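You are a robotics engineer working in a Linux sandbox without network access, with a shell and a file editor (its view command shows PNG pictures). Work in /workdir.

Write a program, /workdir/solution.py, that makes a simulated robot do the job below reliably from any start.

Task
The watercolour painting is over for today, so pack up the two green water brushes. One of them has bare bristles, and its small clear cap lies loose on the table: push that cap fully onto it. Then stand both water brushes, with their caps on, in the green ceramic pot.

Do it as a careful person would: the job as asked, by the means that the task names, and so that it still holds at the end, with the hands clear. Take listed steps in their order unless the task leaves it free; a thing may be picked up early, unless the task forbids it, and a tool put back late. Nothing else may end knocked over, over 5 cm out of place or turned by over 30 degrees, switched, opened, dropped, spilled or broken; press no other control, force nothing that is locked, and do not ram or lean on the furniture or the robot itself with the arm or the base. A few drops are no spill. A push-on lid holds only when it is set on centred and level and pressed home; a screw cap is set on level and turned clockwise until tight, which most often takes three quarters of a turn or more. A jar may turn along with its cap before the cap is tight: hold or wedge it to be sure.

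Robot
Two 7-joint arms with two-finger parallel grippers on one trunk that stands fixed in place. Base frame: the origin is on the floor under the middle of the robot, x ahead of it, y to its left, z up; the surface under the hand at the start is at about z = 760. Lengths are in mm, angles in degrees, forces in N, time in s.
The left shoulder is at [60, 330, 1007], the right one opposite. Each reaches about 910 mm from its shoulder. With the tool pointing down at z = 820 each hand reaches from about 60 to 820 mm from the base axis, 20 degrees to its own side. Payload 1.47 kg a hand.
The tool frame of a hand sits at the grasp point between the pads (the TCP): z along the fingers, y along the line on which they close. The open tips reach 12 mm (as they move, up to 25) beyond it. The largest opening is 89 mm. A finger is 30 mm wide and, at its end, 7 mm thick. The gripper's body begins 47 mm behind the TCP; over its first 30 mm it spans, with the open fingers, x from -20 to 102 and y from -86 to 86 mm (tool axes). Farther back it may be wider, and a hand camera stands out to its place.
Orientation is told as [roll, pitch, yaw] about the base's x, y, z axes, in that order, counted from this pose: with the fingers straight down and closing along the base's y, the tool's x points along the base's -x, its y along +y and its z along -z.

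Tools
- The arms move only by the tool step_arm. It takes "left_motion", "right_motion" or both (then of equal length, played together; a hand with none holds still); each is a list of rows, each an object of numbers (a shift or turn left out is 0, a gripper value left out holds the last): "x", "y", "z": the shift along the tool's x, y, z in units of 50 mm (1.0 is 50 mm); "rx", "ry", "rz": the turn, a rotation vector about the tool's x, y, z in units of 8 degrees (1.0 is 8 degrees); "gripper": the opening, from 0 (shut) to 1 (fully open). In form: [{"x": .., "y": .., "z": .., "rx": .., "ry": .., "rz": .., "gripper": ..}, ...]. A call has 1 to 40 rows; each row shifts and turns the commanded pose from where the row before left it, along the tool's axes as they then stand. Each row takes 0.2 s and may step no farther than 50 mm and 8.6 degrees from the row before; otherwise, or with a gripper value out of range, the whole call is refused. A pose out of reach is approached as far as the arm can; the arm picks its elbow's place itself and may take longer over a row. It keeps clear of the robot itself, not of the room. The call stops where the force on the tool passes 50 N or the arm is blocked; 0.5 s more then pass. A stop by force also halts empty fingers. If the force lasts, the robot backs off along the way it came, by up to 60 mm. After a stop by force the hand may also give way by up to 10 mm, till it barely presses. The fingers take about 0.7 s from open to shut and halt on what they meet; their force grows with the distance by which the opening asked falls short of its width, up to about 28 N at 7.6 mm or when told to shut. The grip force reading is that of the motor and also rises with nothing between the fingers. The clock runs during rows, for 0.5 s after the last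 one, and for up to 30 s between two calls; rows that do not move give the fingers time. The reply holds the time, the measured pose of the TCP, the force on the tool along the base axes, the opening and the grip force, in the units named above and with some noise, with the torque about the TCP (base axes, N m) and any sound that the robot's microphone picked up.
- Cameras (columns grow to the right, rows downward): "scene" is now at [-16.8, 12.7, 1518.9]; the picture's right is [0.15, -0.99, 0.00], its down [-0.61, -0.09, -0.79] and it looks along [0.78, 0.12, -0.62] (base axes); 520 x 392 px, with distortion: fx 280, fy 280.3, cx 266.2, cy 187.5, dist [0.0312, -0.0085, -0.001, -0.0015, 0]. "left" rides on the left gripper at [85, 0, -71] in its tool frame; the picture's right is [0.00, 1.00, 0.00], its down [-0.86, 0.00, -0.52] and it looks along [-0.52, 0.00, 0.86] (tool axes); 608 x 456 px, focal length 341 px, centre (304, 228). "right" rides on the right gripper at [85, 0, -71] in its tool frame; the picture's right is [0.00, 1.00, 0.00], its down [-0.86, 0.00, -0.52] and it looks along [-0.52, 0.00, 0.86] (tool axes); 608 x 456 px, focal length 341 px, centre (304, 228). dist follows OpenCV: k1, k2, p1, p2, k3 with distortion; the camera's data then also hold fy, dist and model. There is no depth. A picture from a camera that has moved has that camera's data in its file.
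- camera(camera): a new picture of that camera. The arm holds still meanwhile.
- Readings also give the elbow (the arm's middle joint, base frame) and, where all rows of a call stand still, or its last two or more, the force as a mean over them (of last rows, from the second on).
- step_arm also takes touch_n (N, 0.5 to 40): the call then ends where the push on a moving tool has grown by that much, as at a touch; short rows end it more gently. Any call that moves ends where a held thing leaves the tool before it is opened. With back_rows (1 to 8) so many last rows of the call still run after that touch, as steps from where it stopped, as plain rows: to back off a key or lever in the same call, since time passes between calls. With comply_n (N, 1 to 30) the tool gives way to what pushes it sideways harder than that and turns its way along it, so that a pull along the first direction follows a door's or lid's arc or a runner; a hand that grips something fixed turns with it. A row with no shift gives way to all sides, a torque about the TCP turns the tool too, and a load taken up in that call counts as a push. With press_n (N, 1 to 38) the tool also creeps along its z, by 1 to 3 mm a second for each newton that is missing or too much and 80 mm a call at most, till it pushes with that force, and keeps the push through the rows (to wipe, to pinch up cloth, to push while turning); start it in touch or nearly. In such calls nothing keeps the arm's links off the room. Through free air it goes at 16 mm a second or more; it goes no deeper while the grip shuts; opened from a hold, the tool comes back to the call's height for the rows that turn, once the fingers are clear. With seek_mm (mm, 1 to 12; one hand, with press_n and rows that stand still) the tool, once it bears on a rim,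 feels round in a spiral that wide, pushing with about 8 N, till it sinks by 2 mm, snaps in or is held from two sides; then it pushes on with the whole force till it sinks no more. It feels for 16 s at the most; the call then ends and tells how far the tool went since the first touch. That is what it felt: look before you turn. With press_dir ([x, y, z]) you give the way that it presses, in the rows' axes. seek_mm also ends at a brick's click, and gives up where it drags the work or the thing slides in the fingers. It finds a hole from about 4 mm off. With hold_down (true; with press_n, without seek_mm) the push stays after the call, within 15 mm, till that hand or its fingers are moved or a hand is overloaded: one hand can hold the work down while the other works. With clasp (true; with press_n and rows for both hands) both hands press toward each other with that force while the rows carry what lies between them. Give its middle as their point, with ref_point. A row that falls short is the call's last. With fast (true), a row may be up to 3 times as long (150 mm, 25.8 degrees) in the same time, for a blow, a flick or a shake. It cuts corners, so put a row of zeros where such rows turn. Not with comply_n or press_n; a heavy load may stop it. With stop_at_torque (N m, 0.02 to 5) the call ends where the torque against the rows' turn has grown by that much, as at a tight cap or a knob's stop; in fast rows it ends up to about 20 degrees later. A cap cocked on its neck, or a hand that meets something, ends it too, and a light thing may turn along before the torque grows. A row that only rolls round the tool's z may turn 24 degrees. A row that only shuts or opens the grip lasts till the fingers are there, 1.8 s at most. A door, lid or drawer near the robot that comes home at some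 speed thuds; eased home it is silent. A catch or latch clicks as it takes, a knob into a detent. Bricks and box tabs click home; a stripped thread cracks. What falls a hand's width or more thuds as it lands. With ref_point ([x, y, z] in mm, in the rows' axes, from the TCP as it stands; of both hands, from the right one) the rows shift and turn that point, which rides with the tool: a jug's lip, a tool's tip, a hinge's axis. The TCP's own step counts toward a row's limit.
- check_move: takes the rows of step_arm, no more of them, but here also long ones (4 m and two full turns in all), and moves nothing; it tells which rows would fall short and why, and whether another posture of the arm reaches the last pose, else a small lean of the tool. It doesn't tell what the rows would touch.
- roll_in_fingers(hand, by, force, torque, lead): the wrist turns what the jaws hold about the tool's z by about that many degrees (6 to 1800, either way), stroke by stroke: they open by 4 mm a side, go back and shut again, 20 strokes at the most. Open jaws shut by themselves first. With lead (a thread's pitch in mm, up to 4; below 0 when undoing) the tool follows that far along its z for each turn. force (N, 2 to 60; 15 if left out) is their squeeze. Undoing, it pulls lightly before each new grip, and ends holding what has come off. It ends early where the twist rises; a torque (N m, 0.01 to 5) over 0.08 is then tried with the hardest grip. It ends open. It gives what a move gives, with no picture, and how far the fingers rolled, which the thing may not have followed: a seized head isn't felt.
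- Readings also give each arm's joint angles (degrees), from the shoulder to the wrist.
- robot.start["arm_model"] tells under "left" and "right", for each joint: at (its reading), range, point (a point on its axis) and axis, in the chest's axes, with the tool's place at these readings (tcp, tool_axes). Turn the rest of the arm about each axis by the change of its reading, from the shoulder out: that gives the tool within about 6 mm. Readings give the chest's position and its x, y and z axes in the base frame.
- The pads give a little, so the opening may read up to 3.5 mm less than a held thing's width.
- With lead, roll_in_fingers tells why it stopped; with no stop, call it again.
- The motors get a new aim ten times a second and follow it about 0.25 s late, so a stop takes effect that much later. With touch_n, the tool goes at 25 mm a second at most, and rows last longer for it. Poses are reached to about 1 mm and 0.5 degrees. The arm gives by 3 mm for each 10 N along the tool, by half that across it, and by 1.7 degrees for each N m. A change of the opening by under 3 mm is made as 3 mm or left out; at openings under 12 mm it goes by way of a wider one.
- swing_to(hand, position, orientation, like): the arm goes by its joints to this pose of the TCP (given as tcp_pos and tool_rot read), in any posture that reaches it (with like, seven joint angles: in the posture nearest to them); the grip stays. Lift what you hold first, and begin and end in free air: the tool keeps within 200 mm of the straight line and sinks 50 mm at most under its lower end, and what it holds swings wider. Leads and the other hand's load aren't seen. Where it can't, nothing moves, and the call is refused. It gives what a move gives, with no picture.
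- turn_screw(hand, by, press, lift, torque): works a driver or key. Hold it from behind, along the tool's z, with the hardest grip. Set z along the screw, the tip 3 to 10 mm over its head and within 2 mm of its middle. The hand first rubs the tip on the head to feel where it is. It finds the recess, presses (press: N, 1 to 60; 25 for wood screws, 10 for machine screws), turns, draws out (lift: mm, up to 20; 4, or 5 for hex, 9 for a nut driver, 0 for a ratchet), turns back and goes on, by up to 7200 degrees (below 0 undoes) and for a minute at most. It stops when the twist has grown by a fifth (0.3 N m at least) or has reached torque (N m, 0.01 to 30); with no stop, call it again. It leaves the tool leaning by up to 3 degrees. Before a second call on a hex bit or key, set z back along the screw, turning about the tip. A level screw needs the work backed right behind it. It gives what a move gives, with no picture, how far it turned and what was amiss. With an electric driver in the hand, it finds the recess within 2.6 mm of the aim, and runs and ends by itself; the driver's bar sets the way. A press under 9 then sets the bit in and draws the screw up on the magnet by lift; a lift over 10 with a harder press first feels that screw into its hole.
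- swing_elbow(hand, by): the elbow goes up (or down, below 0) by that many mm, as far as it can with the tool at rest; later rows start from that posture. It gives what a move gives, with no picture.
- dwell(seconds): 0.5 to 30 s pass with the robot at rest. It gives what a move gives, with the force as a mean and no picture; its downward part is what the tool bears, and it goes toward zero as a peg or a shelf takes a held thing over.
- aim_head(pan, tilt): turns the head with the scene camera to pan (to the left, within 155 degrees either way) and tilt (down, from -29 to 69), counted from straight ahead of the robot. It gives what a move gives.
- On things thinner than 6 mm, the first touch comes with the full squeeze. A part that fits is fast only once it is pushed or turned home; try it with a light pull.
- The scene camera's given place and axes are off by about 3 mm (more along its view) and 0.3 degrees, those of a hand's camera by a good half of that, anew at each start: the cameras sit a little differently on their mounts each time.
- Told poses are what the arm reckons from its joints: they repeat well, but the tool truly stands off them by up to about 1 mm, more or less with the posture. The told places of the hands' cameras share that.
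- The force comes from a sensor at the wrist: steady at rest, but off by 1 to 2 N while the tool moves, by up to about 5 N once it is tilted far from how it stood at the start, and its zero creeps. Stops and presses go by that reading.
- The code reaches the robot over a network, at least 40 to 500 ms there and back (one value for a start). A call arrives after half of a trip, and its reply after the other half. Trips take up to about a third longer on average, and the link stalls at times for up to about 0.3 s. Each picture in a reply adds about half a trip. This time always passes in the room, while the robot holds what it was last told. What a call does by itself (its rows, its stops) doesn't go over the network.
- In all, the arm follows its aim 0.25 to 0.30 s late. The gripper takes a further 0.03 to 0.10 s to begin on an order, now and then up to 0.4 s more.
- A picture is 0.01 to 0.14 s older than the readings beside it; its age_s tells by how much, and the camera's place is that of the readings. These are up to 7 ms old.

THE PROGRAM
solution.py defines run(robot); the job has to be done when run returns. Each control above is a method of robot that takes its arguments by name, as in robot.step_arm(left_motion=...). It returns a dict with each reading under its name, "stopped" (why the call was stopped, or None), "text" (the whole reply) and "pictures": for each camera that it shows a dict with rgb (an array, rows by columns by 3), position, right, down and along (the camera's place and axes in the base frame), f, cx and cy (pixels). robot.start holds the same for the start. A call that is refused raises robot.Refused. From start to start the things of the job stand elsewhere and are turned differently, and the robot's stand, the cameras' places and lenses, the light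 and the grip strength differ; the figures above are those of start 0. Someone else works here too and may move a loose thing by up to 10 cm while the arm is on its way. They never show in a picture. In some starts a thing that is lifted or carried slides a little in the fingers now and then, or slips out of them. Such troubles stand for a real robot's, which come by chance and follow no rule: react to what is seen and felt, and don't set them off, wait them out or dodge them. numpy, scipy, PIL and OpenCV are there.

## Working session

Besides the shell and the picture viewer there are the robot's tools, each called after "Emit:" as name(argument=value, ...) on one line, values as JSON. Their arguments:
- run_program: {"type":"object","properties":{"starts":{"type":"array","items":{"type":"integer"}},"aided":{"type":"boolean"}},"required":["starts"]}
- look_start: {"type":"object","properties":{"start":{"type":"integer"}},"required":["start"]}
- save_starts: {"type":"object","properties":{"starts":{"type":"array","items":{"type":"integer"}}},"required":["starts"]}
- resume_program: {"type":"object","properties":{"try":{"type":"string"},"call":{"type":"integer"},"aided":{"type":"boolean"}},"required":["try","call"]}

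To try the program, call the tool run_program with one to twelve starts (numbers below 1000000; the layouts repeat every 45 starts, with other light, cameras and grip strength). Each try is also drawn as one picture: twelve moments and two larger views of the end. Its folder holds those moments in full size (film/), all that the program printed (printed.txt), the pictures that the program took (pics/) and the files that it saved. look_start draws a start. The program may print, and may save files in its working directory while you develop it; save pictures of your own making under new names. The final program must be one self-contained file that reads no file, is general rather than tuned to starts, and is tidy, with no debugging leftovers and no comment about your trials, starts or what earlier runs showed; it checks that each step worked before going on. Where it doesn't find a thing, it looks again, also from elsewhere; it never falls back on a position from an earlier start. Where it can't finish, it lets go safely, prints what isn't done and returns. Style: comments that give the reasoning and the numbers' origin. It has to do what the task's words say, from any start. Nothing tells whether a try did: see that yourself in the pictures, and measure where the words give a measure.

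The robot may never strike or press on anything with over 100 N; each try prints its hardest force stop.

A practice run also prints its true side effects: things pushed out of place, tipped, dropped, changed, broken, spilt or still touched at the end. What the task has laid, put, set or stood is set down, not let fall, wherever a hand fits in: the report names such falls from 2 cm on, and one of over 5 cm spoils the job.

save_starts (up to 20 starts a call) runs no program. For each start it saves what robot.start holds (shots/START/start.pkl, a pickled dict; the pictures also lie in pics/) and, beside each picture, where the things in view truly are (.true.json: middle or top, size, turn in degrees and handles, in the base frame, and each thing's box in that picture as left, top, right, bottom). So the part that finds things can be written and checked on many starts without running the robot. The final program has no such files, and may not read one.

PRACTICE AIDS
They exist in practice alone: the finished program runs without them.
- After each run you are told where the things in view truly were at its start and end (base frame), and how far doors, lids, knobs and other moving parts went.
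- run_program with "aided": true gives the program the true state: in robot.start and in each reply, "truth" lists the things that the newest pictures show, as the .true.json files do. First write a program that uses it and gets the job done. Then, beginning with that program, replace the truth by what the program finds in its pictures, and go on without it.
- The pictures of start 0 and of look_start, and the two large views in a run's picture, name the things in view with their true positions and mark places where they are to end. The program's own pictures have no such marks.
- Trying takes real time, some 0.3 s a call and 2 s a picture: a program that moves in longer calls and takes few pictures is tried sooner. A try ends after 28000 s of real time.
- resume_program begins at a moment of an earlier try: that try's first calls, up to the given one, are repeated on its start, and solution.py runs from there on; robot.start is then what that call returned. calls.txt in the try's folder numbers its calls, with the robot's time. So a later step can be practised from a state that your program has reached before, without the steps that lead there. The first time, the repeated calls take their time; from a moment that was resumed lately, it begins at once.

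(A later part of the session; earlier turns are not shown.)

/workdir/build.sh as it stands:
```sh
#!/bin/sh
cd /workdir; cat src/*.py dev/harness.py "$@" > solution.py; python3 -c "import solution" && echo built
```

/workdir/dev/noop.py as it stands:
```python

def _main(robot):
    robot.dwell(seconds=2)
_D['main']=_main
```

Emit:
run_program(starts=[209,204,212], aided=true)

```text
start 209: the program ran to its end; ended at 291 s after 244 calls; force stops 0; side effects: spare brush cap was dropped, not set down; picture: runs/030_start209/film.png
truly, at the start (base frame, mm): painting water brush middle [652.0, -182.0, 768.0], turned -179.0 degrees; brush pot top [422.0, 258.0, 767.0], turned -166.0 degrees; spare water brush middle [705.0, 197.0, 768.0], turned -79.0 degrees; brush pot middle [422.0, 258.0, 810.0], turned -166.0 degrees; stamped watercolour card middle [667.0, -8.0, 760.0], its own corners [[584.0, 87.0, 760.0], [593.0, -130.0, 760.0], [722.0, -124.0, 760.0], [794.0, 96.0, 760.0]], 100% lying open; black gesso jar lid middle [669.0, 270.0, 814.0], turned 5.0 degrees; spare water brush cap middle [646.0, 185.0, 771.0], turned -79.0 degrees; black gesso jar middle [669.0, 270.0, 789.0], turned 5.0 degrees; upper clip handle middle [712.0, 235.0, 770.0], turned to -0.0 degrees (shut 0.0, open 24.0); heat tool switch middle [719.0, 375.0, 804.0], slid to 0.0 (shut 0.0, open 8.0); wide letter clip middle [715.0, 231.0, 764.0], turned -142.0 degrees; painting water brush cap middle [750.0, 180.0, 765.0], turned -112.0 degrees; black disc magnet middle [829.0, -186.0, 770.0], turned -98.0 degrees; heat tool middle [721.0, 411.0, 782.0], turned 86.0 degrees; quarter sheet of kitchen paper middle [725.0, -345.0, 760.0], its own corners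 [[663.0, -298.0, 760.0], [678.0, -407.0, 760.0], [787.0, -392.0, 760.0], [772.0, -283.0, 760.0]], 100% lying open
truly, at the end (base frame, mm): painting water brush middle [652.0, -182.0, 768.0], turned -179.0 degrees; spare water brush middle [556.0, 131.0, 768.0], turned -107.0 degrees; spare water brush cap middle [499.0, 150.0, 772.0], turned -107.0 degrees; stamped watercolour card middle [670.0, -9.0, 760.0], its own corners [[587.0, 87.0, 760.0], [595.0, -131.0, 760.0], [724.0, -125.0, 760.0], [796.0, 96.0, 760.0]], 100% lying open; brush pot middle [422.0, 258.0, 810.0], turned -166.0 degrees; black gesso jar lid middle [669.0, 270.0, 814.0], turned 5.0 degrees; black gesso jar middle [669.0, 270.0, 789.0], turned 5.0 degrees; upper clip handle middle [712.0, 235.0, 770.0], turned to -0.0 degrees (shut 0.0, open 24.0); white art board middle [660.0, -500.0, 761.0], turned -3.0 degrees; black ink pad lid middle [660.0, -720.0, 774.0], turned -94.0 degrees; black ink pad middle [660.0, -720.0, 767.0], turned -94.0 degrees; watercolour palette middle [872.0, -5.0, 768.0], turned -88.0 degrees; quarter sheet of kitchen paper middle [725.0, -345.0, 760.0], its own corners [[663.0, -298.0, 760.0], [678.0, -407.0, 760.0], [787.0, -392.0, 760.0], [772.0, -283.0, 760.0]], 100% lying open; heat tool middle [721.0, 411.0, 782.0], turned 86.0 degrees; pink steel magnet plate middle [858.0, -209.0, 763.0], turned -89.0 degrees; peony rubber stamp middle [840.0, -575.0, 771.0], turned -95.0 degrees
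truly, parts that move: upper clip handle turns from 0 (shut) to 24 (open) degrees: -0 at the start, -0 to -0 on the way, -0 at the end; heat tool switch slides from 0 (shut) to 8 (open) mm: 0 at the start, 0 to 0 on the way, 0 at the end; journal cover turns from 0 (shut) to 189 (open) degrees: -0 at the start, -0 to -0 on the way, -0 at the end
110 [(5, 'thud, thud, thud'), (15, 'thud'), (30, 'thud'), (45, 'thud'), (10, 'thud, thud'), (22, 'thud'), 'T']

start 204: the program ran to its end; ended at 286 s after 227 calls; force stops 0; side effects: spare brush cap was dropped, not set down; picture: runs/030_start204/film.png
truly, at the start (base frame, mm): painting water brush middle [602.0, -182.0, 768.0], turned -179.0 degrees; brush pot top [369.0, 240.0, 767.0], turned 169.0 degrees; spare water brush middle [655.0, 197.0, 768.0], turned -79.0 degrees; brush pot middle [369.0, 240.0, 810.0], turned 169.0 degrees; black gesso jar lid middle [619.0, 270.0, 814.0], turned 5.0 degrees; black gesso jar middle [619.0, 270.0, 789.0], turned 5.0 degrees; spare water brush cap middle [596.0, 185.0, 771.0], turned -79.0 degrees; heat tool switch middle [669.0, 375.0, 804.0], slid to 0.0 (shut 0.0, open 8.0); upper clip handle middle [662.0, 235.0, 770.0], turned to -0.0 degrees (shut 0.0, open 24.0); wide letter clip middle [665.0, 231.0, 764.0], turned -142.0 degrees; heat tool middle [672.0, 411.0, 782.0], turned 86.0 degrees; painting water brush cap middle [700.0, 180.0, 765.0], turned -112.0 degrees; matte medium cap middle [794.0, 218.0, 863.0], turned -38.0 degrees; matte medium bottle middle [794.0, 218.0, 814.0], turned -38.0 degrees; flat gesso brush middle [609.0, 534.0, 765.0], turned -2.0 degrees; heat tool cord middle [645.0, 540.0, 767.0]
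truly, at the end (base frame, mm): painting water brush middle [602.0, -182.0, 768.0], turned -179.0 degrees; spare water brush middle [557.0, 5.0, 768.0], turned -83.0 degrees; spare water brush cap middle [497.0, -2.0, 765.0], turned -83.0 degrees; stamped watercolour card middle [618.0, -9.0, 760.0], its own corners [[536.0, 88.0, 760.0], [543.0, -130.0, 760.0], [672.0, -125.0, 760.0], [745.0, 96.0, 760.0]], 100% lying open; brush pot middle [369.0, 240.0, 810.0], turned 169.0 degrees; upper clip handle middle [663.0, 235.0, 770.0], turned to -0.0 degrees (shut 0.0, open 24.0); white art board middle [610.0, -500.0, 761.0], turned -3.0 degrees; black gesso jar lid middle [619.0, 270.0, 814.0], turned 5.0 degrees; black gesso jar middle [619.0, 270.0, 789.0], turned 5.0 degrees; black ink pad lid middle [610.0, -720.0, 774.0], turned -94.0 degrees; watercolour palette middle [822.0, -6.0, 768.0], turned -88.0 degrees; black ink pad middle [610.0, -720.0, 767.0], turned -94.0 degrees; pink steel magnet plate middle [808.0, -209.0, 763.0], turned -89.0 degrees; quarter sheet of kitchen paper middle [675.0, -345.0, 760.0], its own corners [[613.0, -298.0, 760.0], [628.0, -407.0, 760.0], [737.0, -392.0, 760.0], [722.0, -283.0, 760.0]], 100% lying open; peony rubber stamp middle [790.0, -575.0, 771.0], turned -95.0 degrees; sprig rubber stamp middle [780.0, -470.0, 771.0], turned -86.0 degrees
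truly, parts that move: heat tool switch slides from 0 (shut) to 8 (open) mm: 0 at the start, 0 to 0 on the way, 0 at the end; upper clip handle turns from 0 (shut) to 24 (open) degrees: -0 at the start, -0 to -0 on the way, -0 at the end; journal cover turns from 0 (shut) to 189 (open) degrees: -0 at the start, -0 to -0 on the way, -0 at the end
140 ['T', (15, 'thud, thud'), 'T', 'T', (10, 'thud, thud'), 'T', 'T']

start 212: the program ran to its end; ended at 299 s after 233 calls; force stops 0; side effects: spare brush cap was dropped, not set down; picture: runs/030_start212/film.png
truly, at the start (base frame, mm): painting water brush middle [602.0, -232.0, 768.0], turned -179.0 degrees; spare water brush middle [655.0, 147.0, 768.0], turned -79.0 degrees; brush pot middle [462.0, 210.0, 810.0], turned 165.0 degrees; black gesso jar lid middle [619.0, 220.0, 814.0], turned 5.0 degrees; black gesso jar middle [619.0, 220.0, 789.0], turned 5.0 degrees; heat tool switch middle [669.0, 325.0, 804.0], slid to 0.0 (shut 0.0, open 8.0); spare water brush cap middle [596.0, 135.0, 771.0], turned -79.0 degrees; heat tool middle [672.0, 361.0, 782.0], turned 86.0 degrees; upper clip handle middle [662.0, 185.0, 770.0], turned to -0.0 degrees (shut 0.0, open 24.0); wide letter clip middle [665.0, 181.0, 764.0], turned -142.0 degrees; flat gesso brush middle [609.0, 484.0, 765.0], turned -2.0 degrees; stamped watercolour card middle [617.0, -59.0, 760.0], its own corners [[534.0, 37.0, 760.0], [543.0, -181.0, 760.0], [672.0, -175.0, 760.0], [744.0, 46.0, 760.0]], 100% lying open; heat tool cord middle [645.0, 490.0, 767.0]; painting water brush cap middle [700.0, 130.0, 765.0], turned -112.0 degrees; matte medium cap middle [794.0, 168.0, 863.0], turned -38.0 degrees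; matte medium bottle middle [794.0, 168.0, 814.0], turned -38.0 degrees
truly, at the end (base frame, mm): painting water brush middle [602.0, -232.0, 768.0], turned -179.0 degrees; spare water brush middle [517.0, 30.0, 768.0], turned -90.0 degrees; spare water brush cap middle [457.0, 30.0, 770.0], turned -90.0 degrees; brush pot middle [462.0, 210.0, 810.0], turned 165.0 degrees; stamped watercolour card middle [619.0, -59.0, 760.0], its own corners [[536.0, 37.0, 760.0], [543.0, -181.0, 760.0], [672.0, -175.0, 760.0], [746.0, 45.0, 760.0]], 100% lying open; black gesso jar lid middle [619.0, 220.0, 814.0], turned 5.0 degrees; black gesso jar middle [619.0, 220.0, 789.0], turned 5.0 degrees; upper clip handle middle [662.0, 185.0, 770.0], turned to -0.0 degrees (shut 0.0, open 24.0); rinse water jar middle [800.0, -385.0, 807.0], turned -90.0 degrees; black disc magnet middle [780.0, -275.0, 770.0], turned -87.0 degrees; black disc magnet middle [778.0, -257.0, 770.0], turned -84.0 degrees; black disc magnet middle [779.0, -237.0, 770.0], turned -98.0 degrees; black disc magnet middle [798.0, -272.0, 770.0], turned -85.0 degrees; black disc magnet middle [796.0, -254.0, 770.0], turned -102.0 degrees; black disc magnet middle [797.0, -237.0, 770.0], turned -70.0 degrees; pink steel magnet plate middle [808.0, -259.0, 763.0], turned -89.0 degrees
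truly, parts that move: heat tool switch slides from 0 (shut) to 8 (open) mm: 0 at the start, 0 to 0 on the way, 0 at the end; upper clip handle turns from 0 (shut) to 24 (open) degrees: -0 at the start, -0 to -0 on the way, -0 at the end; journal cover turns from 0 (shut) to 189 (open) degrees: -0 at the start, -0 to -0 on the way, -0 at the end
170 [(5, 'thud, thud, thud'), (15, 'thud, thud'), 'T', 'T', 'T', (22, 'thud, thud, thud'), 'T']
```

```bash
cd /workdir; for s in 209 204 212; do echo $s; grep -B1 -A1 "left the tool" runs/030_start$s/trace.txt | grep -v "^--" | cut -c1-125; done; grep "HEARD\|plan_grasp" runs/030_start209/trace.txt | cut -c1-60 | tr '\n' ';'; awk '$2>244 && $2<275' runs/030_start209/calls.txt | tr '\n' ';'; ./build.sh dev/noop.py
```

```text
209
[179 286] feel_down left early 0.5
[182 290] STOP stopped in row 2 (left hand): the held thing left the tool; the commanded pose is now the measured one
[183 291] empty_hands 
204
[38 68] feel_down left early 0.0
[41 72] STOP stopped in row 2 (left hand): the held thing left the tool; the commanded pose is now the measured one
[42 73] empty_hands 
[89 154] feel_down left early 0.6
[92 158] STOP stopped in row 2 (left hand): the held thing left the tool; the commanded pose is now the measured one
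[93 158] empty_hands 
212
[29 52] plan_grasp left capped brush cost 1.2 proper True [1;[43 76] HEARD thud, thud, thud;[53 91] plan_grasp left capped brush cost 0.0 proper True [1;[66 109] HEARD thud;[76 123] plan_grasp left capped brush cost 0.0 proper True [;[91 144] HEARD thud;[102 164] plan_grasp left capped brush cost 0.0 proper True ;[116 191] HEARD thud;[126 207] plan_grasp left capped brush cost 3.8 proper False;[139 227] HEARD thud, thud;[149 241] plan_grasp left capped brush cost 0.5 proper True ;[162 260] HEARD thud;[172 274] plan_grasp left capped brush cost 0.0 proper True ;203 244.6 s check_move;204 246.3 s step_arm;205 247.8 s step_arm;206 247.9 s camera;207 249.2 s step_arm;208 249.3 s camera;209 250.6 s step_arm;210 252.3 s step_arm;211 253.4 s step_arm;212 254.5 s step_arm;213 255.6 s step_arm;214 255.7 s camera;215 256.3 s check_move;216 258.4 s step_arm;217 259.6 s step_arm;218 259.9 s check_move;219 261.9 s step_arm;220 263.4 s step_arm;221 263.6 s check_move;222 265.3 s step_arm;223 265.4 s camera;224 265.7 s check_move;225 267.4 s step_arm;226 267.5 s camera;227 269.3 s check_move;228 271.4 s step_arm;229 271.6 s camera;230 271.8 s check_move;231 273.6 s step_arm;232 273.8 s camera;built
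```

```bash
cd /workdir && for t in 76 109 144 191 227 260; do awk -v t=$t '$2>t+0.6 {print; exit}' runs/030_start209/calls.txt; done; grep TROUBLE runs/030_start212/trace.txt | head -3; grep CHECK runs/030_start212/trace.txt | cut -c1-150| head -5
```

```text
63 78.3 s step_arm
93 111.2 s step_arm
124 144.7 s check_move
159 194.3 s step_arm
189 229.2 s step_arm
219 261.9 s step_arm
```

Emit:
resume_program(try="030_start209", call=125)

```text
start 209: the program ran to its end; ended at 150 s after 1 calls; force stops 0; side effects: spare brush cap was dropped, not set down; picture: runs/031_start209/film.png
truly, at the start (base frame, mm): painting water brush middle [652.0, -182.0, 768.0], turned -179.0 degrees; brush pot top [422.0, 258.0, 767.0], turned -166.0 degrees; spare water brush middle [705.0, 197.0, 768.0], turned -79.0 degrees; brush pot middle [422.0, 258.0, 810.0], turned -166.0 degrees; stamped watercolour card middle [667.0, -8.0, 760.0], its own corners [[584.0, 87.0, 760.0], [593.0, -130.0, 760.0], [722.0, -124.0, 760.0], [794.0, 96.0, 760.0]], 100% lying open; black gesso jar lid middle [669.0, 270.0, 814.0], turned 5.0 degrees; spare water brush cap middle [646.0, 185.0, 771.0], turned -79.0 degrees; black gesso jar middle [669.0, 270.0, 789.0], turned 5.0 degrees; upper clip handle middle [712.0, 235.0, 770.0], turned to -0.0 degrees (shut 0.0, open 24.0); heat tool switch middle [719.0, 375.0, 804.0], slid to 0.0 (shut 0.0, open 8.0); wide letter clip middle [715.0, 231.0, 764.0], turned -142.0 degrees; painting water brush cap middle [750.0, 180.0, 765.0], turned -112.0 degrees; black disc magnet middle [829.0, -186.0, 770.0], turned -98.0 degrees; heat tool middle [721.0, 411.0, 782.0], turned 86.0 degrees; quarter sheet of kitchen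 paper middle [725.0, -345.0, 760.0], its own corners [[663.0, -298.0, 760.0], [678.0, -407.0, 760.0], [787.0, -392.0, 760.0], [772.0, -283.0, 760.0]], 100% lying open
truly, at the end (base frame, mm): painting water brush middle [652.0, -182.0, 768.0], turned -179.0 degrees; brush pot top [422.0, 258.0, 767.0], turned -166.0 degrees; spare water brush middle [528.0, -117.0, 769.0], turned -85.0 degrees; white art board middle [660.0, -500.0, 761.0], turned -3.0 degrees; brush pot middle [422.0, 258.0, 810.0], turned -166.0 degrees; spare water brush cap middle [468.0, -126.0, 773.0], turned -85.0 degrees; black ink pad lid middle [660.0, -720.0, 774.0], turned -94.0 degrees; black ink pad middle [660.0, -720.0, 767.0], turned -94.0 degrees; stamped watercolour card middle [669.0, -9.0, 760.0], its own corners [[585.0, 86.0, 760.0], [596.0, -132.0, 760.0], [724.0, -125.0, 760.0], [795.0, 97.0, 760.0]], 100% lying open; black gesso jar lid middle [669.0, 270.0, 814.0], turned 5.0 degrees; black gesso jar middle [669.0, 270.0, 789.0], turned 5.0 degrees; upper clip handle middle [712.0, 235.0, 770.0], turned to -0.0 degrees (shut 0.0, open 24.0); wide letter clip middle [715.0, 231.0, 764.0], turned -142.0 degrees; painting water brush cap middle [750.0, 180.0, 765.0], turned -112.0 degrees; quarter sheet of kitchen paper middle [725.0, -345.0, 760.0], its own corners [[663.0, -298.0, 760.0], [678.0, -407.0, 760.0], [787.0, -392.0, 760.0], [772.0, -283.0, 760.0]], 100% lying open; matte medium cap middle [844.0, 219.0, 863.0], turned -38.0 degrees
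truly, parts that move: upper clip handle turns from 0 (shut) to 24 (open) degrees: -0 at the start, -0 to -0 on the way, -0 at the end; heat tool switch slides from 0 (shut) to 8 (open) mm: 0 at the start, 0 to 0 on the way, 0 at the end; journal cover turns from 0 (shut) to 189 (open) degrees: -0 at the start, -0 to -0 on the way, -0 at the end
```

```bash
cd /workdir; ls; wc -l src/*.py; cat build.sh; cat src/10_core.py src/20_vision.py
```

```text
build.sh
dev
list.py
pics
runs
shots
solution.py
src
start0
trace.txt
v.png
v2.png
v3.png
  180 src/10_core.py
  180 src/20_vision.py
  303 src/30_things.py
  136 src/40_hands.py
  115 src/45_scene.py
  380 src/50_job.py
  216 src/60_cap.py
  177 src/70_pot.py
 1687 total
#!/bin/sh
cd /workdir; cat src/*.py dev/harness.py "$@" > solution.py; python3 -c "import solution" && echo built
import contextlib
import copy
import functools
import itertools
from collections import namedtuple
from dataclasses import dataclass

import cv2
import numpy as np
from scipy.spatial import cKDTree
from scipy.spatial.transform import Rotation

HANDS = ("left", "right")
SIDE = {"left": 1.0, "right": -1.0}
OTHER = {"left": "right", "right": "left"}
X, Y, Z = np.eye(3)
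TABLE = 760.0  # height of the table top, from the robot's description


class Trouble(Exception):
    """A step did not work; the job is taken up again from a fresh look."""


class Missing(Exception):
    """Something was not found even by a full search; the job can't be finished."""


# ---------------------------------------------------------------- geometry

TOOL_DOWN = np.diag([-1.0, 1.0, -1.0])  # the pose that the robot calls [0, 0, 0]


def unit(v):
    return v / np.linalg.norm(v, axis=-1, keepdims=True)


def heading(degrees):
    """Level unit vector(s) at this angle from the base's x."""
    a = np.radians(degrees)
    return np.stack([np.cos(a), np.sin(a), np.zeros_like(a)], -1)


def bearing(v):
    return float(np.degrees(np.arctan2(v[1], v[0])))


def turn(axis, degrees):
    """Rotation matrix about a unit axis."""
    x, y, z = axis
    k = np.array([[0, -z, y], [z, 0, -x], [-y, x, 0]])
    a = np.radians(degrees)
    return np.eye(3) + np.sin(a) * k + (1 - np.cos(a)) * k @ k


def rotation_vector(matrix):
    return Rotation.from_matrix(matrix).as_rotvec(degrees=True)


def axes(x, z):
    """Right-handed axes with this x, and z as near to the given one as can be."""
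    x = unit(x)
    z = unit(z - x * (x @ z))
    return np.stack([x, np.cross(z, x), z], 1)


class Pose(namedtuple("Pose", "p R")):
    """Place and axes of a tool in the base frame."""

    def to_base(self, points):
        return self.p + np.asarray(points) @ self.R.T

    def to_tool(self, points):
        return (np.asarray(points) - self.p) @ self.R

    def shifted(self, by):
        return Pose(self.p + by, self.R)


class Rod(namedtuple("Rod", "start way")):
    """Axis of a brush (from its tail to its tip) or a cap (from its mouth inward)."""

    def at(self, s):
        return self.start + np.multiply.outer(s, self.way)

    def distance(self, points, length):
        """How far the points are from the first so many millimetres of the axis."""
        s = np.clip((points - self.start) @ self.way, 0, length)
        return np.linalg.norm(points - self.at(s), axis=-1)

    def in_tool(self, pose):
        return Rod(pose.to_tool(self.start), self.way @ pose.R)

    def in_base(self, pose):
        return Rod(pose.to_base(self.start), pose.R @ self.way)


def pose_for(held, goal, pointing):
    """Tool pose that puts a held rod on the goal, the fingers pointing that way as near as can be."""
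    R = axes(goal.way, pointing) @ axes(held.way, Z).T
    return Pose(goal.start - R @ held.start, R)


# -------------------------------------------------------------- kinematics

class Arm:
    """Kinematics from the robot's arm model, to choose postures before moving."""

    def __init__(self, start, hand):
        model = start["arm_model"][hand]
        chest = Pose(np.array(start["chest position"]), np.array(start["chest axes"]).T)
        self.at = np.array(model["at"])
        self.points = chest.to_base(model["point"])
        self.axes = unit(np.array(model["axis"]) @ chest.R.T)
        self.tool = Pose(chest.to_base(model["tcp"]), chest.R @ np.array(model["tool_axes"]).T)
        # Plans keep 12 degrees from every stop, and the elbow 28 from straight,
        # so that short straight moves from a planned posture still succeed.
        self.low, self.high = (np.array(model["range"]) + [12, -12]).T
        self.low[3] = 28

    def forward(self, q):
        """Tool pose, joint points and joint axes at these angles."""
        R, t, points, axes_now = np.eye(3), np.zeros(3), [], []
        for point, axis, angle in zip(self.points, self.axes, q - self.at):
            points.append(R @ point + t)
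            axes_now.append(R @ axis)
            step = turn(axis, angle)
            t, R = t + R @ (point - step @ point), R @ step
        return Pose(R @ self.tool.p + t, R @ self.tool.R), np.array(points), np.array(axes_now)

    def solve(self, goal, q):
        """Joint angles near q that reach the goal (damped least squares), or None."""
        q = np.clip(q, self.low, self.high)
        for _ in range(30):
            pose, points, axes_now = self.forward(q)
            # 200 mm weigh as much as one radian.
            error = np.r_[(goal.p - pose.p) / 200, np.radians(rotation_vector(goal.R @ pose.R.T))]
            if np.linalg.norm(error) < 2e-3:
                return q
            jacobian = np.vstack([np.cross(axes_now, pose.p - points).T / 200, axes_now.T])
            for _ in range(2):
                step = jacobian.T @ np.linalg.solve(jacobian @ jacobian.T + 1e-3 * np.eye(6), error)
                jacobian[:, ((q <= self.low) & (step < 0)) | ((q >= self.high) & (step > 0))] = 0
            step *= 0.5 / max(0.5, np.abs(step).max())
            q = np.clip(q + np.degrees(step), self.low, self.high)
        return None

    def drawn_in(self, pose, q):
        """The pose, or else the nearest one toward the shoulder, that a posture like q reaches; or None."""
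        inward = unit((self.points[1] - pose.p) * [1, 1, 0])
        nearer = (pose.shifted(by * inward) for by in range(0, 161, 40))
        return next((p for p in nearer if self.solve(p, q) is not None), None)

    def skeleton(self, q):
        """Points along the links, from the shoulder to the back of the gripper."""
        pose, points, _ = self.forward(q)
        nodes = np.vstack([points[[1, 3, 5, 6]], pose.to_base([0, 0, -170])])
        return np.linspace(nodes[:-1], nodes[1:], 6).reshape(-1, 3)

    def strain(self, q, other):
        """Low with the elbow up and half bent, the wrist not in line and the last joint off its stops.

        Links are up to 130 mm thick, so the other arm's skeleton counts from 200 mm on.
        """
        apart = np.inf if other is None else np.linalg.norm(self.skeleton(q)[:, None] - other, axis=-1).min()
        return ((q[2] / 60) ** 2 + (q[4] / 90) ** 2 + (q[6] / 150) ** 6 + 2 * np.exp(-(q[5] / 18) ** 2)
                + np.exp((28 - q[3]) / 12) + np.exp((q[3] - 160) / 8) + 3 * (q[5] < 0) + np.exp((190 - apart) / 12))

    def posture(self, poses, other=None):
        """(strain, angles at the first pose) of the best way through these poses; infinite if none."""
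        options = []
        for wrist in ((0, 60, -100), (0, 60, 0), (0, 60, 100), (70, 50, 0), (-70, 50, 0)):
            path = [np.array([0, 30, 0, 95, *wrist], float)]
            for pose in poses:
                q = self.solve(pose, path[-1])
                if q is None or (len(path) > 1 and np.abs(q - path[-1]).max() > 70):
                    break
                path.append(q)
            else:
                options.append((max(self.strain(q, other) for q in path[1:]), path[1]))
        return min(options, key=lambda option: option[0], default=(np.inf, None))


# ----------------------------------------------------------------- pictures

# The hand camera in its tool frame, from the robot's description.
EYE = np.array([85.0, 0.0, -70.0])
LENS = np.array([[0, 1, 0], [-0.856, 0, -0.517], [-0.517, 0, 0.856]]).T  # right, down, along
FINGER_ROW = 272  # open fingers reach up to about this row of the picture


def blur(image, sigma):
    return cv2.GaussianBlur(image, (0, 0), sigma)


def sample(image, pixels):
    flat = pixels.reshape(-1, pixels.shape[-2], 2).astype(np.float32)
    values = cv2.remap(image, flat, None, cv2.INTER_LINEAR)
    return values.reshape(pixels.shape[:-1] + image.shape[2:])


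def best_fit(score, spread, first=1500):
    """Numbers near zero with the highest score, and that score.

    Each round draws its trials round the best of the round before
    (the cross-entropy method); the first round covers the whole spread.
    """
    random = np.random.default_rng(0)
    spread = np.array(spread, float)
    trials = random.uniform(-spread, spread, (first, len(spread)))
    trials[0] = 0
    for _ in range(9):
        values = score(trials)
        elite = trials[np.argsort(-values)[:16]]
        covariance = np.cov(elite.T) + np.diag((spread / 300) ** 2)
        drawn = random.multivariate_normal(np.zeros(len(spread)), covariance, 288)
        trials = np.vstack([elite, np.tile(elite, (18, 1)) + 0.6 * drawn])
    return elite[0], float(values.max())


class View:
    """A hand camera's picture with its geometry; mount is the camera's error in the tool frame."""

    def __init__(self, picture, mount):
        self.rgb = np.asarray(picture["rgb"])
        # The blur evens out grain and the differing sharpness of the cameras.
        self.soft = blur(self.rgb.astype(np.float32), 0.8)
        self.line_maps = {}
        self.R = np.stack([picture[k] for k in ("right", "down", "along")], 1).astype(float)
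        R = self.R @ LENS.T
        self.tool = Pose(np.array(picture["position"]) - R @ EYE, R)
        self.eye = self.tool.to_base(EYE + mount)
        self.f = float(picture["f"])
        # OpenCV counts from the middle of the first pixel, the robot from its corner.
        self.centre = np.array([picture["cx"], picture["cy"]]) - 0.5

    def within(self, pose):
        """The same picture, told in the frame of a tool."""
        view = copy.copy(self)
        view.eye, view.R = pose.to_tool(self.eye), pose.R.T @ self.R
        return view

    def without(self, rod, outline):
        """The same picture with a thing of this outline painted out."""
        view = copy.copy(self)
        view.soft = self.soft.copy()
        for s in np.arange(0, outline[0, -1], 2.0):
            radius = np.interp(s, *outline) / self.pixel(rod.at(s)) + 1
            cv2.circle(view.soft, self.project(rod.at(s)).round().astype(int).tolist(), round(radius), (30, 30, 30), -1)
        return view

    def project(self, points):
        d = (points - self.eye) @ self.R
        return self.centre + self.f * d[..., :2] / np.maximum(d[..., 2:], 1.0)

    def colours(self, points):
        return sample(self.soft, self.project(points))

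    def lines(self, width):
        """Above 0 on thin pale lines of about this half width in pixels, below 0 on dark ones."""
        width = round(width * 4) / 4
        if width not in self.line_maps:
            blue = self.rgb[..., 2].astype(np.float32)
            self.line_maps[width] = blur(blue, width) - blur(blue, 2.5 * width)
        return self.line_maps[width]

    def pixel(self, point):
        """Millimetres that a pixel covers at this point."""
        return float((point - self.eye) @ self.R[:, 2]) / self.f

    def shows(self, points, last_row=FINGER_ROW):
        column, row = np.moveaxis(self.project(points), -1, 0)
        return (column > 2) & (column < self.rgb.shape[1] - 3) & (row > 2) & (row < last_row)

    def onto_level(self, pixels, z):
        d = (np.asarray(pixels, float) - self.centre) / self.f
        rays = np.concatenate([d, np.ones_like(d[..., :1])], -1) @ self.R.T
        return self.eye + rays * (z - self.eye[2]) / rays[..., 2:]


def mount_error(views):
    """How far a camera sits off its told place, from the outline of its open fingertips.

    The fingers stay black while the table passes behind them, so the brightest
    value of each pixel over several pictures gives a clean outline.
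    """
    view = views[0].within(views[0].tool)
    brightest = np.max([v.soft.max(2) for v in views], 0)
    # Four edges of a fully open pad: two ends of each, and the way out of the pad.
    edges = np.array([[(15.2, 47, 11.2), (15.2, 50.5, 11.2), (0, 0, 1)],
                      [(15.2, 51.4, 10), (15.2, 51.4, 4), (0, 1, 0)],
                      [(12, 44.4, 10.7), (-12, 44.4, 10.7), (0, -0.7, 0.7)],
                      [(-13.8, 44.4, 8), (-13.8, 44.4, -9), (0, -1, 0)]])
    edges = np.vstack([edges, edges * [1, -1, 1]])
    points = np.linspace(edges[:, 0], edges[:, 1], 6).reshape(-1, 3)
    out = 0.6 * np.tile(edges[:, 2], (6, 1))

    def score(errors):
        outer, inner = (sample(brightest, view.project(points + k * out - errors[:, None])) for k in (1, -1))
        return np.tanh((outer - inner) / 100).mean(1)

    return best_fit(score, [5, 5, 5])[0]


def table_grid(a, b):
    """Points a millimetre apart on the table in picture a; its rows run from camera a toward camera b."""
    along = unit((b.eye - a.eye) * [1, 1, 0])
    across = np.cross(along, Z)
    width = a.rgb.shape[1]
    corners = a.onto_level([(0, 0), (width, 0), (0, FINGER_ROW), (width, FINGER_ROW)], TABLE)
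    u, w = corners @ along, corners @ across
    # The 64 mm more at the start of each row are for the stereo matcher, which leaves that strip out.
    return (np.arange(u.min() - 64, u.max())[None, :, None] * along
            + np.arange(w.min(), w.max())[:, None, None] * across + TABLE * Z)


def relief(a, b):
    """Points of the table and of what stands on it, from two pictures taken side by side.

    Both are redrawn on the table's plane; there a thing of height h
    is offset between them by base * h / (height of the cameras - h).
    """
    grid, base = table_grid(a, b), np.linalg.norm((b.eye - a.eye)[:2])
    along = grid[0, 1] - grid[0, 0]
    matcher = cv2.StereoSGBM_create(-16, 80, 5, P1=600, P2=3000, disp12MaxDiff=1, uniquenessRatio=12,
                                    speckleWindowSize=80, speckleRange=1, mode=cv2.STEREO_SGBM_MODE_HH4)
    offset = matcher.compute(*(sample(v.rgb, v.project(grid)) for v in (a, b))).astype(np.float32) / 16
    # Matching fattens near things by half its window; erosion takes that back, and specks too.
    offset = np.where(offset < -16, np.nan, cv2.erode(np.where(offset < -16, 99, offset), np.ones((3, 3))))
    grid, offset = grid[::2, ::2], offset[::2, ::2]
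    points = grid + (a.eye - grid) * (offset / (base + offset))[..., None]
    # Near the edge of either picture the true match may lie outside it.
    inside = a.shows(grid - 4 * along) & b.shows(grid + 4 * along) & b.shows(grid - 24 * along)
    points = points[inside & np.isfinite(offset)]
    return points[b.shows(points)]


def mismatch(a, b, grid):
    """Two maps from 0 to 1 over the grid: where the pictures differ in fine detail, and where a solid thing is.

    Grain, paint and drawings are flat and look the same to both cameras. Clear plastic
    bends them and glints differently for each, but leaves their broad colour as it is.
    """
    def fine(image):
        return image[..., 2] - blur(image[..., 2], 3)

    seen = a.shows(grid) & b.shows(grid)
    first, second = a.colours(grid), b.colours(grid)
    # The told places of the cameras leave up to a millimetre, which the faint grain of the wood takes out.
    calm = seen & (blur(np.abs(fine(first)) + np.abs(fine(second)), 3) < 12)
    right, down = cv2.phaseCorrelate(*(np.tanh(fine(image) / 6) * calm for image in (first, second)))[0]
    if np.hypot(right, down) < 4:
        second = b.colours(grid + right * (grid[0, 1] - grid[0, 0]) + down * (grid[1, 0] - grid[0, 0]))
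    differ = np.abs(fine(first) - fine(second))
    noise = np.median(differ[seen]) + 0.01
    # Strong flat edges never cancel fully, so a quarter of their strength is let pass.
    differ -= noise + 0.25 * np.minimum(np.abs(fine(first)), np.abs(fine(second)))
    colour = blur(first - second, 2)
    colour = np.abs(colour - blur(colour, 15)).max(-1)
    darker = np.minimum(blur(first, 1.5).max(-1), blur(second, 1.5).max(-1))
    return np.tanh(np.maximum(differ, 0) / (4 * noise)), np.clip(np.maximum(colour / 30 - 0.5, 2 - darker / 35), 0, 1)
```

```bash
cd /workdir; cat src/30_things.py
```

```text
# ------------------------------------------------------------------- things

# Sizes measured in close pictures. Along a brush, s counts from its tail:
# mint barrel, brown collar with two beige bands, spigot, black nib, bristles.
BRUSH_OUTLINE = np.array([(0, 4.3), (55, 8.2), (72, 9.2), (80, 8.2), (84, 6.5), (115, 6.5), (117, 4.8),
                          (123, 4.8), (124, 3.5), (130, 2.7), (131, 2.0), (141, 2.0), (148, 0.4)]).T
BARREL_END, BANDS, SEAT, BRUSH_LENGTH = 93.0, (99.0, 109.0), 116.0, 148.0
CAP_OUTLINE = np.array([(0, 6.5), (38, 4.5)]).T
CAP_LENGTH, RING_RADIUS = 38.0, 5.8  # a frosted ring lines its mouth
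POT_INNER, POT_OUTER, POT_FLOOR, POT_RIM = 37.0, 41.5, TABLE + 7, TABLE + 100


def lying_brush(tail, direction):
    """It rests on its tail and its belly, so the tip points 3 degrees up."""
    return Rod(np.r_[tail[:2], TABLE + 4.4], unit(heading(direction) + 0.052 * Z))


def lying_cap(mouth, direction):
    return Rod(np.r_[mouth[:2], TABLE + 6.5], unit(heading(direction) - 0.052 * Z))


def mint(colours):
    """Green over red: about 50 on a barrel, 25 on the pot, below 0 on wood."""
    red, green, blue = np.moveaxis(colours, -1, 0)
    return green - red - np.maximum(blue - green, 0)


def around(view, rods, s, aside, toward=0.0):
    """Points at s along each of many rods, aside of its axis and toward the camera."""
    s, aside, toward = (k.reshape(1, -1, 1) for k in np.broadcast_arrays(s, aside, toward))
    start, way = (np.reshape(k, (-1, 1, 3)) for k in rods)
    across = unit(np.cross(way, view.eye - start))
    return start + s * way + aside * across + toward * np.cross(across, way)


def probe(view, rods, *where):
    return view.colours(around(view, rods, *where))


def across_outline(view, rods, outline, s, gap):
    """Colour just inside the outline less colour just outside it, on both sides."""
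    sides, radius = np.array([[-1], [1]]), np.interp(s, *outline)
    return probe(view, rods, s, sides * (radius - gap)) - probe(view, rods, s, sides * (radius + gap))


def half_round(view, rods, s, radius, degrees=(-35, -12, 12, 35)):
    """Colours on the near side of the rods, once across at each s."""
    angles = np.radians(degrees)[:, None]
    colours = probe(view, rods, s, radius * np.sin(angles), radius * np.cos(angles))
    return colours.reshape(len(colours), len(angles), -1, 3)


def brush_likeness(view, rods, gap):
    """0.6 to 0.9 where the rods lie on a brush in full view, up to 0.45 on green paint, 0.2 elsewhere."""
    barrel = mint(across_outline(view, rods, BRUSH_OUTLINE, np.arange(4, 92, 5), gap + 0.6))
    head = across_outline(view, rods, BRUSH_OUTLINE, np.r_[95:115:3, 119, 121, 126, 128, 135, 139], gap)
    ends = mint(half_round(view, rods, BARREL_END + np.outer([-1, 1], [gap, 2.5, 4.5]).ravel(), 6.5)).mean(1)
    tail = mint(probe(view, rods, [1 + gap, -1 - gap], 0))
    band = half_round(view, rods, np.add.outer([0, -3.2, 3.2], BANDS).ravel(), 6.5).mean((1, 3))
    return (0.27 * np.tanh(barrel / 40).mean(1)
            + 0.20 * np.tanh(np.linalg.norm(head, axis=-1) / 90).mean(1)
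            + 0.25 * np.tanh((ends[:, :3] - ends[:, 3:]) / 50).mean(1)
            + 0.08 * np.tanh((tail[:, 0] - tail[:, 1]) / 50)
            + 0.20 * np.tanh((band[:, :2] - np.maximum(band[:, 2:4], band[:, 4:])) / 50).mean(1))


def ring_likeness(view, rods, gap):
    """Near 1 where a thin pale line runs all round the mouths of the rods."""
    angles = np.radians(np.arange(7.5, 360, 15))
    points = around(view, rods, 0.0, RING_RADIUS * np.sin(angles), RING_RADIUS * np.cos(angles))
    lines = view.lines(max(0.8, 0.6 / view.pixel(points[0, 0])))
    return np.tanh(sample(lines, view.project(points)) / 8).mean(1)


def cap_likeness(view, rods, gap):
    """About 0.6 where the rods lie on a loose cap, under 0.45 elsewhere; weighted to part the two best."""
    lines = view.lines(max(0.8, 0.6 / view.pixel(np.reshape(rods.start, (-1, 3))[0])))

    def line(*where):
        return sample(lines, view.project(around(view, rods, *where)))

    angles = np.radians(np.arange(-82.5, 90, 15))
    aside, toward = RING_RADIUS * np.sin(angles), RING_RADIUS * np.cos(angles)
    s, sides = np.arange(5, 37, 2.5), np.array([[-1], [1]])
    wall = np.interp(s, *CAP_OUTLINE) - 0.55
    walls = np.tanh(-line(s, sides * wall) / 4).mean(1)
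    step = probe(view, rods, s, sides * (wall - gap)) - probe(view, rods, s, sides * (wall + gap + 1))
    tip = s > 21
    glints = line(s[tip], wall[tip] * np.linspace(-0.6, 0.6, 5)[:, None], 0.6 * wall[tip]).reshape(len(step), 5, -1)
    return (0.22 * np.tanh(line(0, aside, toward) / 8).mean(1)  # the pale ring
            + 0.05 * np.tanh(np.abs(line(0, aside, -toward)) / 8).mean(1)  # its underside
            + 0.07 * walls + 0.23 * np.abs(walls)  # mostly darker than the table, on dark wood paler
            + 0.12 * np.tanh(-step[..., 0] / 12).mean(1)  # less red than the table
            + 0.06 * np.tanh((step[..., 2] - step[..., 0]) / 8).mean(1)  # and greyer
            + 0.08 * np.tanh(glints.max(1) / 8).mean(1)
            + 0.08 * np.tanh(-line(2.7, [-6, 6]) / 8).mean(1)  # dark notches behind the ring
            - 0.09 * np.tanh(np.abs(line([[-7], [-10], [45], [48]], [-4, 0, 4])) / 6).mean(1))  # nothing beyond its ends


def fit_rod(likeness, views, guess, pivot, shifts=(), swings=(), first=1500):
    """The rod near the guess that looks most like the thing in these pictures, and its score.

    The rod's point at s = pivot may move by up to each of the shifts,
    and its direction may change by up to each of the swings.
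    """
    basis = np.array([np.r_[k, 0, 0, 0] for k in shifts] + [np.r_[0, 0, 0, k] for k in swings])
    gaps = [max(0.7, 1.3 * view.pixel(guess.at(pivot))) for view in views]

    def rods(trials):
        change = trials @ basis
        way = unit(guess.way + change[..., 3:])
        return Rod(guess.at(pivot) + change[..., :3] - pivot * way, way)

    def score(trials):
        return np.mean([likeness(view, rods(trials), gap) for view, gap in zip(views, gaps)], 0)

    best, value = best_fit(score, np.ones(len(basis)), first)
    return rods(best), value


def fit_lying(likeness, views, guess, pivot, shift, swing):
    side = np.cross(Z, guess.way)
    return fit_rod(likeness, views, guess, pivot, (shift * X, shift * Y), (swing * side,))


def find_brushes(view):
    """Brushes that lie on the table, each with its score: long mint blobs that fit the model."""
    red, green, blue = np.moveaxis(view.soft + 8, -1, 0)
    mask = (green > 1.2 * red) & (green > 0.97 * blue) & (green < 1.4 * blue) & (green > 45)
    mask = cv2.morphologyEx(mask.astype(np.uint8), cv2.MORPH_CLOSE, np.ones((3, 3)))
    count, labels, stats, _ = cv2.connectedComponentsWithStats(mask)
    found = []
    for label in np.flatnonzero(stats[1:, cv2.CC_STAT_AREA] > 200) + 1:
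        points = view.onto_level(np.argwhere(labels == label)[:, ::-1], TABLE + 8)
        middle = points.mean(0)
        _, spread, directions = np.linalg.svd(points - middle, full_matrices=False)
        length, width = spread[:2] * np.sqrt(12 / len(points))  # of a bar with this spread
        if 55 < length < 115 and 9 < width < 30:
            # The barrel's centroid lies 51 mm from the tail; either end may be the tail.
            guesses = [lying_brush(middle - 51 * way, bearing(way)) for way in (directions[0], -directions[0])]
            rod, score = max((fit_lying(brush_likeness, [view], g, 51, 12, 0.1) for g in guesses), key=lambda f: f[1])
            if score > 0.53:
                found.append((rod, score))
    return found


def fit_cap(pair, middle, way):
    """The cap that fits best near this middle, and its score: lying either way round, or on either end."""
    lying = [fit_lying(cap_likeness, pair, lying_cap(middle - CAP_LENGTH / 2 * end, bearing(end)), CAP_LENGTH / 2, 7, 0.2)
             for end in (way, -way)]
    # On end, only its ring shows; but then all of it, and to both cameras at just that height.
    on_end = [fit_rod(ring_likeness, pair, Rod(np.r_[middle[:2], z], end), 0, (22 * X, 22 * Y), first=5000)
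              for z, end in ((TABLE + 1, Z), (TABLE + CAP_LENGTH, -Z))]
    return max(lying + [fit for fit in on_end if fit[1] > 0.9], key=lambda fit: fit[1])


SURE_CAP = 0.82  # a cap mostly scores 0.9 to 1.4; plank joints and drawings reach 0.75


def find_caps(pair, brushes):
    """Places where a loose cap may lie, each with a score.

    Clear plastic shows too little in one picture to be told from paint and drawings. So the
    places to try are cap-sized patches where two pictures disagree, with quiet table round them.
    """
    grid = table_grid(*pair)
    free = np.all([view.shows(grid) for view in pair] + [rod.distance(grid + 6 * Z, 155) > 13 for rod in brushes], 0)
    differ, solid, free = (cv2.resize((k * free).astype(np.float32), None, fx=0.5, fy=0.5, interpolation=cv2.INTER_AREA)
                           for k in (*mismatch(*pair, grid), 1))
    grid = grid[::2, ::2]
    offsets = grid[:35, :35] - grid[17, 17]

    def mean(image, where, least):
        total, share = (cv2.filter2D(k, -1, where / where.sum(), borderType=cv2.BORDER_CONSTANT) for k in (image, free))
        return total / np.maximum(share, least)

    ways, scores = heading(np.arange(0, 180, 15.0)), []
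    for way in ways:
        along, across = np.abs(offsets @ way), np.abs(offsets @ np.cross(Z, way))
        body, margin, border = ((along < a) & (across < b) for a, b in ((20, 7), (25, 11), (32, 17)))
        scores.append(mean(differ - 2 * solid, body, 0.75) - 1.5 * mean(differ, border & ~margin, 0.5))
    best, found = np.max(scores, 0), []
    for _ in range(4):
        row, column = np.unravel_index(np.argmax(best), best.shape)
        if best[row, column] < 0.15:
            break
        rod, likeness = fit_cap(pair, grid[row, column], ways[np.argmax(scores, 0)[row, column]])
        if all(brush.distance(rod.at(CAP_LENGTH / 2), 155) > 8 for brush in brushes):
            found.append((rod, float(best[row, column]) + likeness))
        cv2.circle(best, (int(column), int(row)), 12, 0, -1)
    return found


def wears_cap(view, rod):
    """Whether a brush is pale at its seat, where a cap's ring sits.

    Counted in the blue channel from the brown of the collar (0) to the beige
    of its bands (1), a ring gives 0.9 or more and a bare seat 0.5 or less.
    """
    s = np.arange(95, 118.6, 0.5)
    # The darkest of the probes across, so that glints and the background don't count.
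    blue = half_round(view, rod, s, 6.3, (-25, -12, 0, 12, 25))[0, ..., 2].min(0)
    brown, beige = blue[s < 113].min(), blue[s < 112].max()
    return (blue[s > 114].max() - brown) / max(beige - brown, 10) > 0.8


def pot_likeness(view, centres, gap):
    """Mean over the rim: a green ring, paler than the inside and unlike what lies beyond."""
    round_ = heading(np.arange(0, 360, 10.0))
    middle = (POT_INNER + POT_OUTER) / 2
    inner, rim, outer = (view.colours(centres[:, None] + r * round_)
                         for r in (POT_INNER - gap - 1, middle, POT_OUTER + gap + 1))
    greenish = np.clip(mint(rim) / (rim[..., 1] + 10) / 0.12, -1, 1)
    paler = np.tanh((rim - inner).mean(-1) / 25)
    unlike = np.tanh(np.linalg.norm(rim - outer, axis=-1) / 50)
    return (np.minimum(greenish, paler) * 0.7 + np.minimum(greenish, unlike) * 0.3).mean(1)


def find_pot(view, near=None):
    """Middle of the pot's rim and its score, from the whole picture or within 130 mm of a point."""
    if near is None:
        pixels = np.mgrid[10:view.rgb.shape[1]:3, 10:view.rgb.shape[0]:3].reshape(2, -1).T
        centres = view.onto_level(pixels, POT_RIM)
    else:
        centres = near + np.mgrid[-130:131:3, -130:131:3, 0:1].reshape(3, -1).T
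    # Only places with green on most of the rim need the full test.
    rim = view.colours(centres[:, None] + 39 * heading(np.arange(0, 360, 45.0)))
    centres = centres[np.argsort(-np.clip(mint(rim), 0, 10).sum(1))[:2500]]
    gap = view.pixel(centres[0])
    rough = centres[np.argmax(pot_likeness(view, centres, gap))]
    shift, score = best_fit(lambda t: pot_likeness(view, rough + t @ [X, Y], gap), [4, 4], 200)
    return rough + shift @ [X, Y], score


def find_standing(pair, pot):
    """Brushes that stand in the pot on their tails, from two pictures taken above it."""
    def rods(trials):
        """From where they stand on the floor and where they cross the plane of the rim."""
        foot = np.r_[pot[:2], POT_FLOOR + 3] + trials[..., :2] @ [X, Y]
        return Rod(foot, unit(pot + trials[..., 2:] @ [X, Y] - foot))

    def score(trials):
        in_wall = np.linalg.norm(trials.reshape(-1, 2, 2), axis=-1).max(1) > POT_INNER - 2
        return np.mean([brush_likeness(view, rods(trials), 1.3 * view.pixel(pot)) for view in pair], 0) - in_wall

    found = []
    while len(found) < 2:
        best, value = best_fit(score, [POT_INNER - 2] * 4, 16000)
        if value < 0.23:  # an empty pot scores about 0.14, a half hidden brush over 0.3
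            break
        found.append(rods(best))
        pair = [view.without(found[-1], BRUSH_OUTLINE) for view in pair]
    return found


@dataclass(frozen=True, eq=False)
class Kind:
    """What the job needs to know of a cap, a bare brush or a capped one."""
    name: str
    outline: np.ndarray
    lying: object  # its rod when it lies on the table
    likeness: object
    least: float  # the likeness from which a close picture is taken to show it
    holds: tuple  # places s for the middle of the pads; the first is the one to work with
    facing: int  # 1 if the hand's camera is then on the side of growing s
    lean: float  # degrees that the working grip may lean along the thing
    roll: float  # and round it

    @property
    def length(self):
        return self.outline[0, -1]

    def radius(self, s):
        """The greatest under pads that are centred at s."""
        return np.interp(s + np.linspace(-15, 15, 7), *self.outline).max()


# The cap is held with its mouth 1 mm inside the pads' edge, so that its widest part bears
# and nothing stands in the brush's way. The bare brush is held on its belly, where the push
# wedges it tighter. A capped brush is held by its cap, the only part that stays above
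# the pot's rim. Each time the camera is on the side where the work is.
CAP = Kind("cap", CAP_OUTLINE, lying_cap, cap_likeness, 0.33, (14, 10, 6, 2, 19, 24, 29), -1, 0, 0)
BARE = Kind("bare brush", BRUSH_OUTLINE, lying_brush, brush_likeness, 0.48, (66, 52, 38, 100), 1, 8, 7)
CAPPED = Kind("capped brush", np.c_[BRUSH_OUTLINE[:, :5], CAP_OUTLINE + [[SEAT], [0]]],
              lying_brush, brush_likeness, 0.48, (128, 100, 66, 52, 38), -1, 16, 14)


@dataclass(eq=False)
class Thing:
    kind: Kind
    rod: Rod  # in the base frame; in the tool's while it is held
    seen_closely: bool = False

    def middle(self):
        return self.rod.at(self.kind.length / 2)

    def surface(self):
        s = np.arange(0, self.kind.length + 1, 3.0)
        frame = axes(self.rod.way, np.cross(self.rod.way, [1, 2, 3]))
        ring = heading(np.arange(0, 360, 45.0))[:, :2] @ frame[:, 1:].T
        return (self.rod.at(s)[:, None] + np.interp(s, *self.kind.outline)[:, None, None] * ring).reshape(-1, 3)
```

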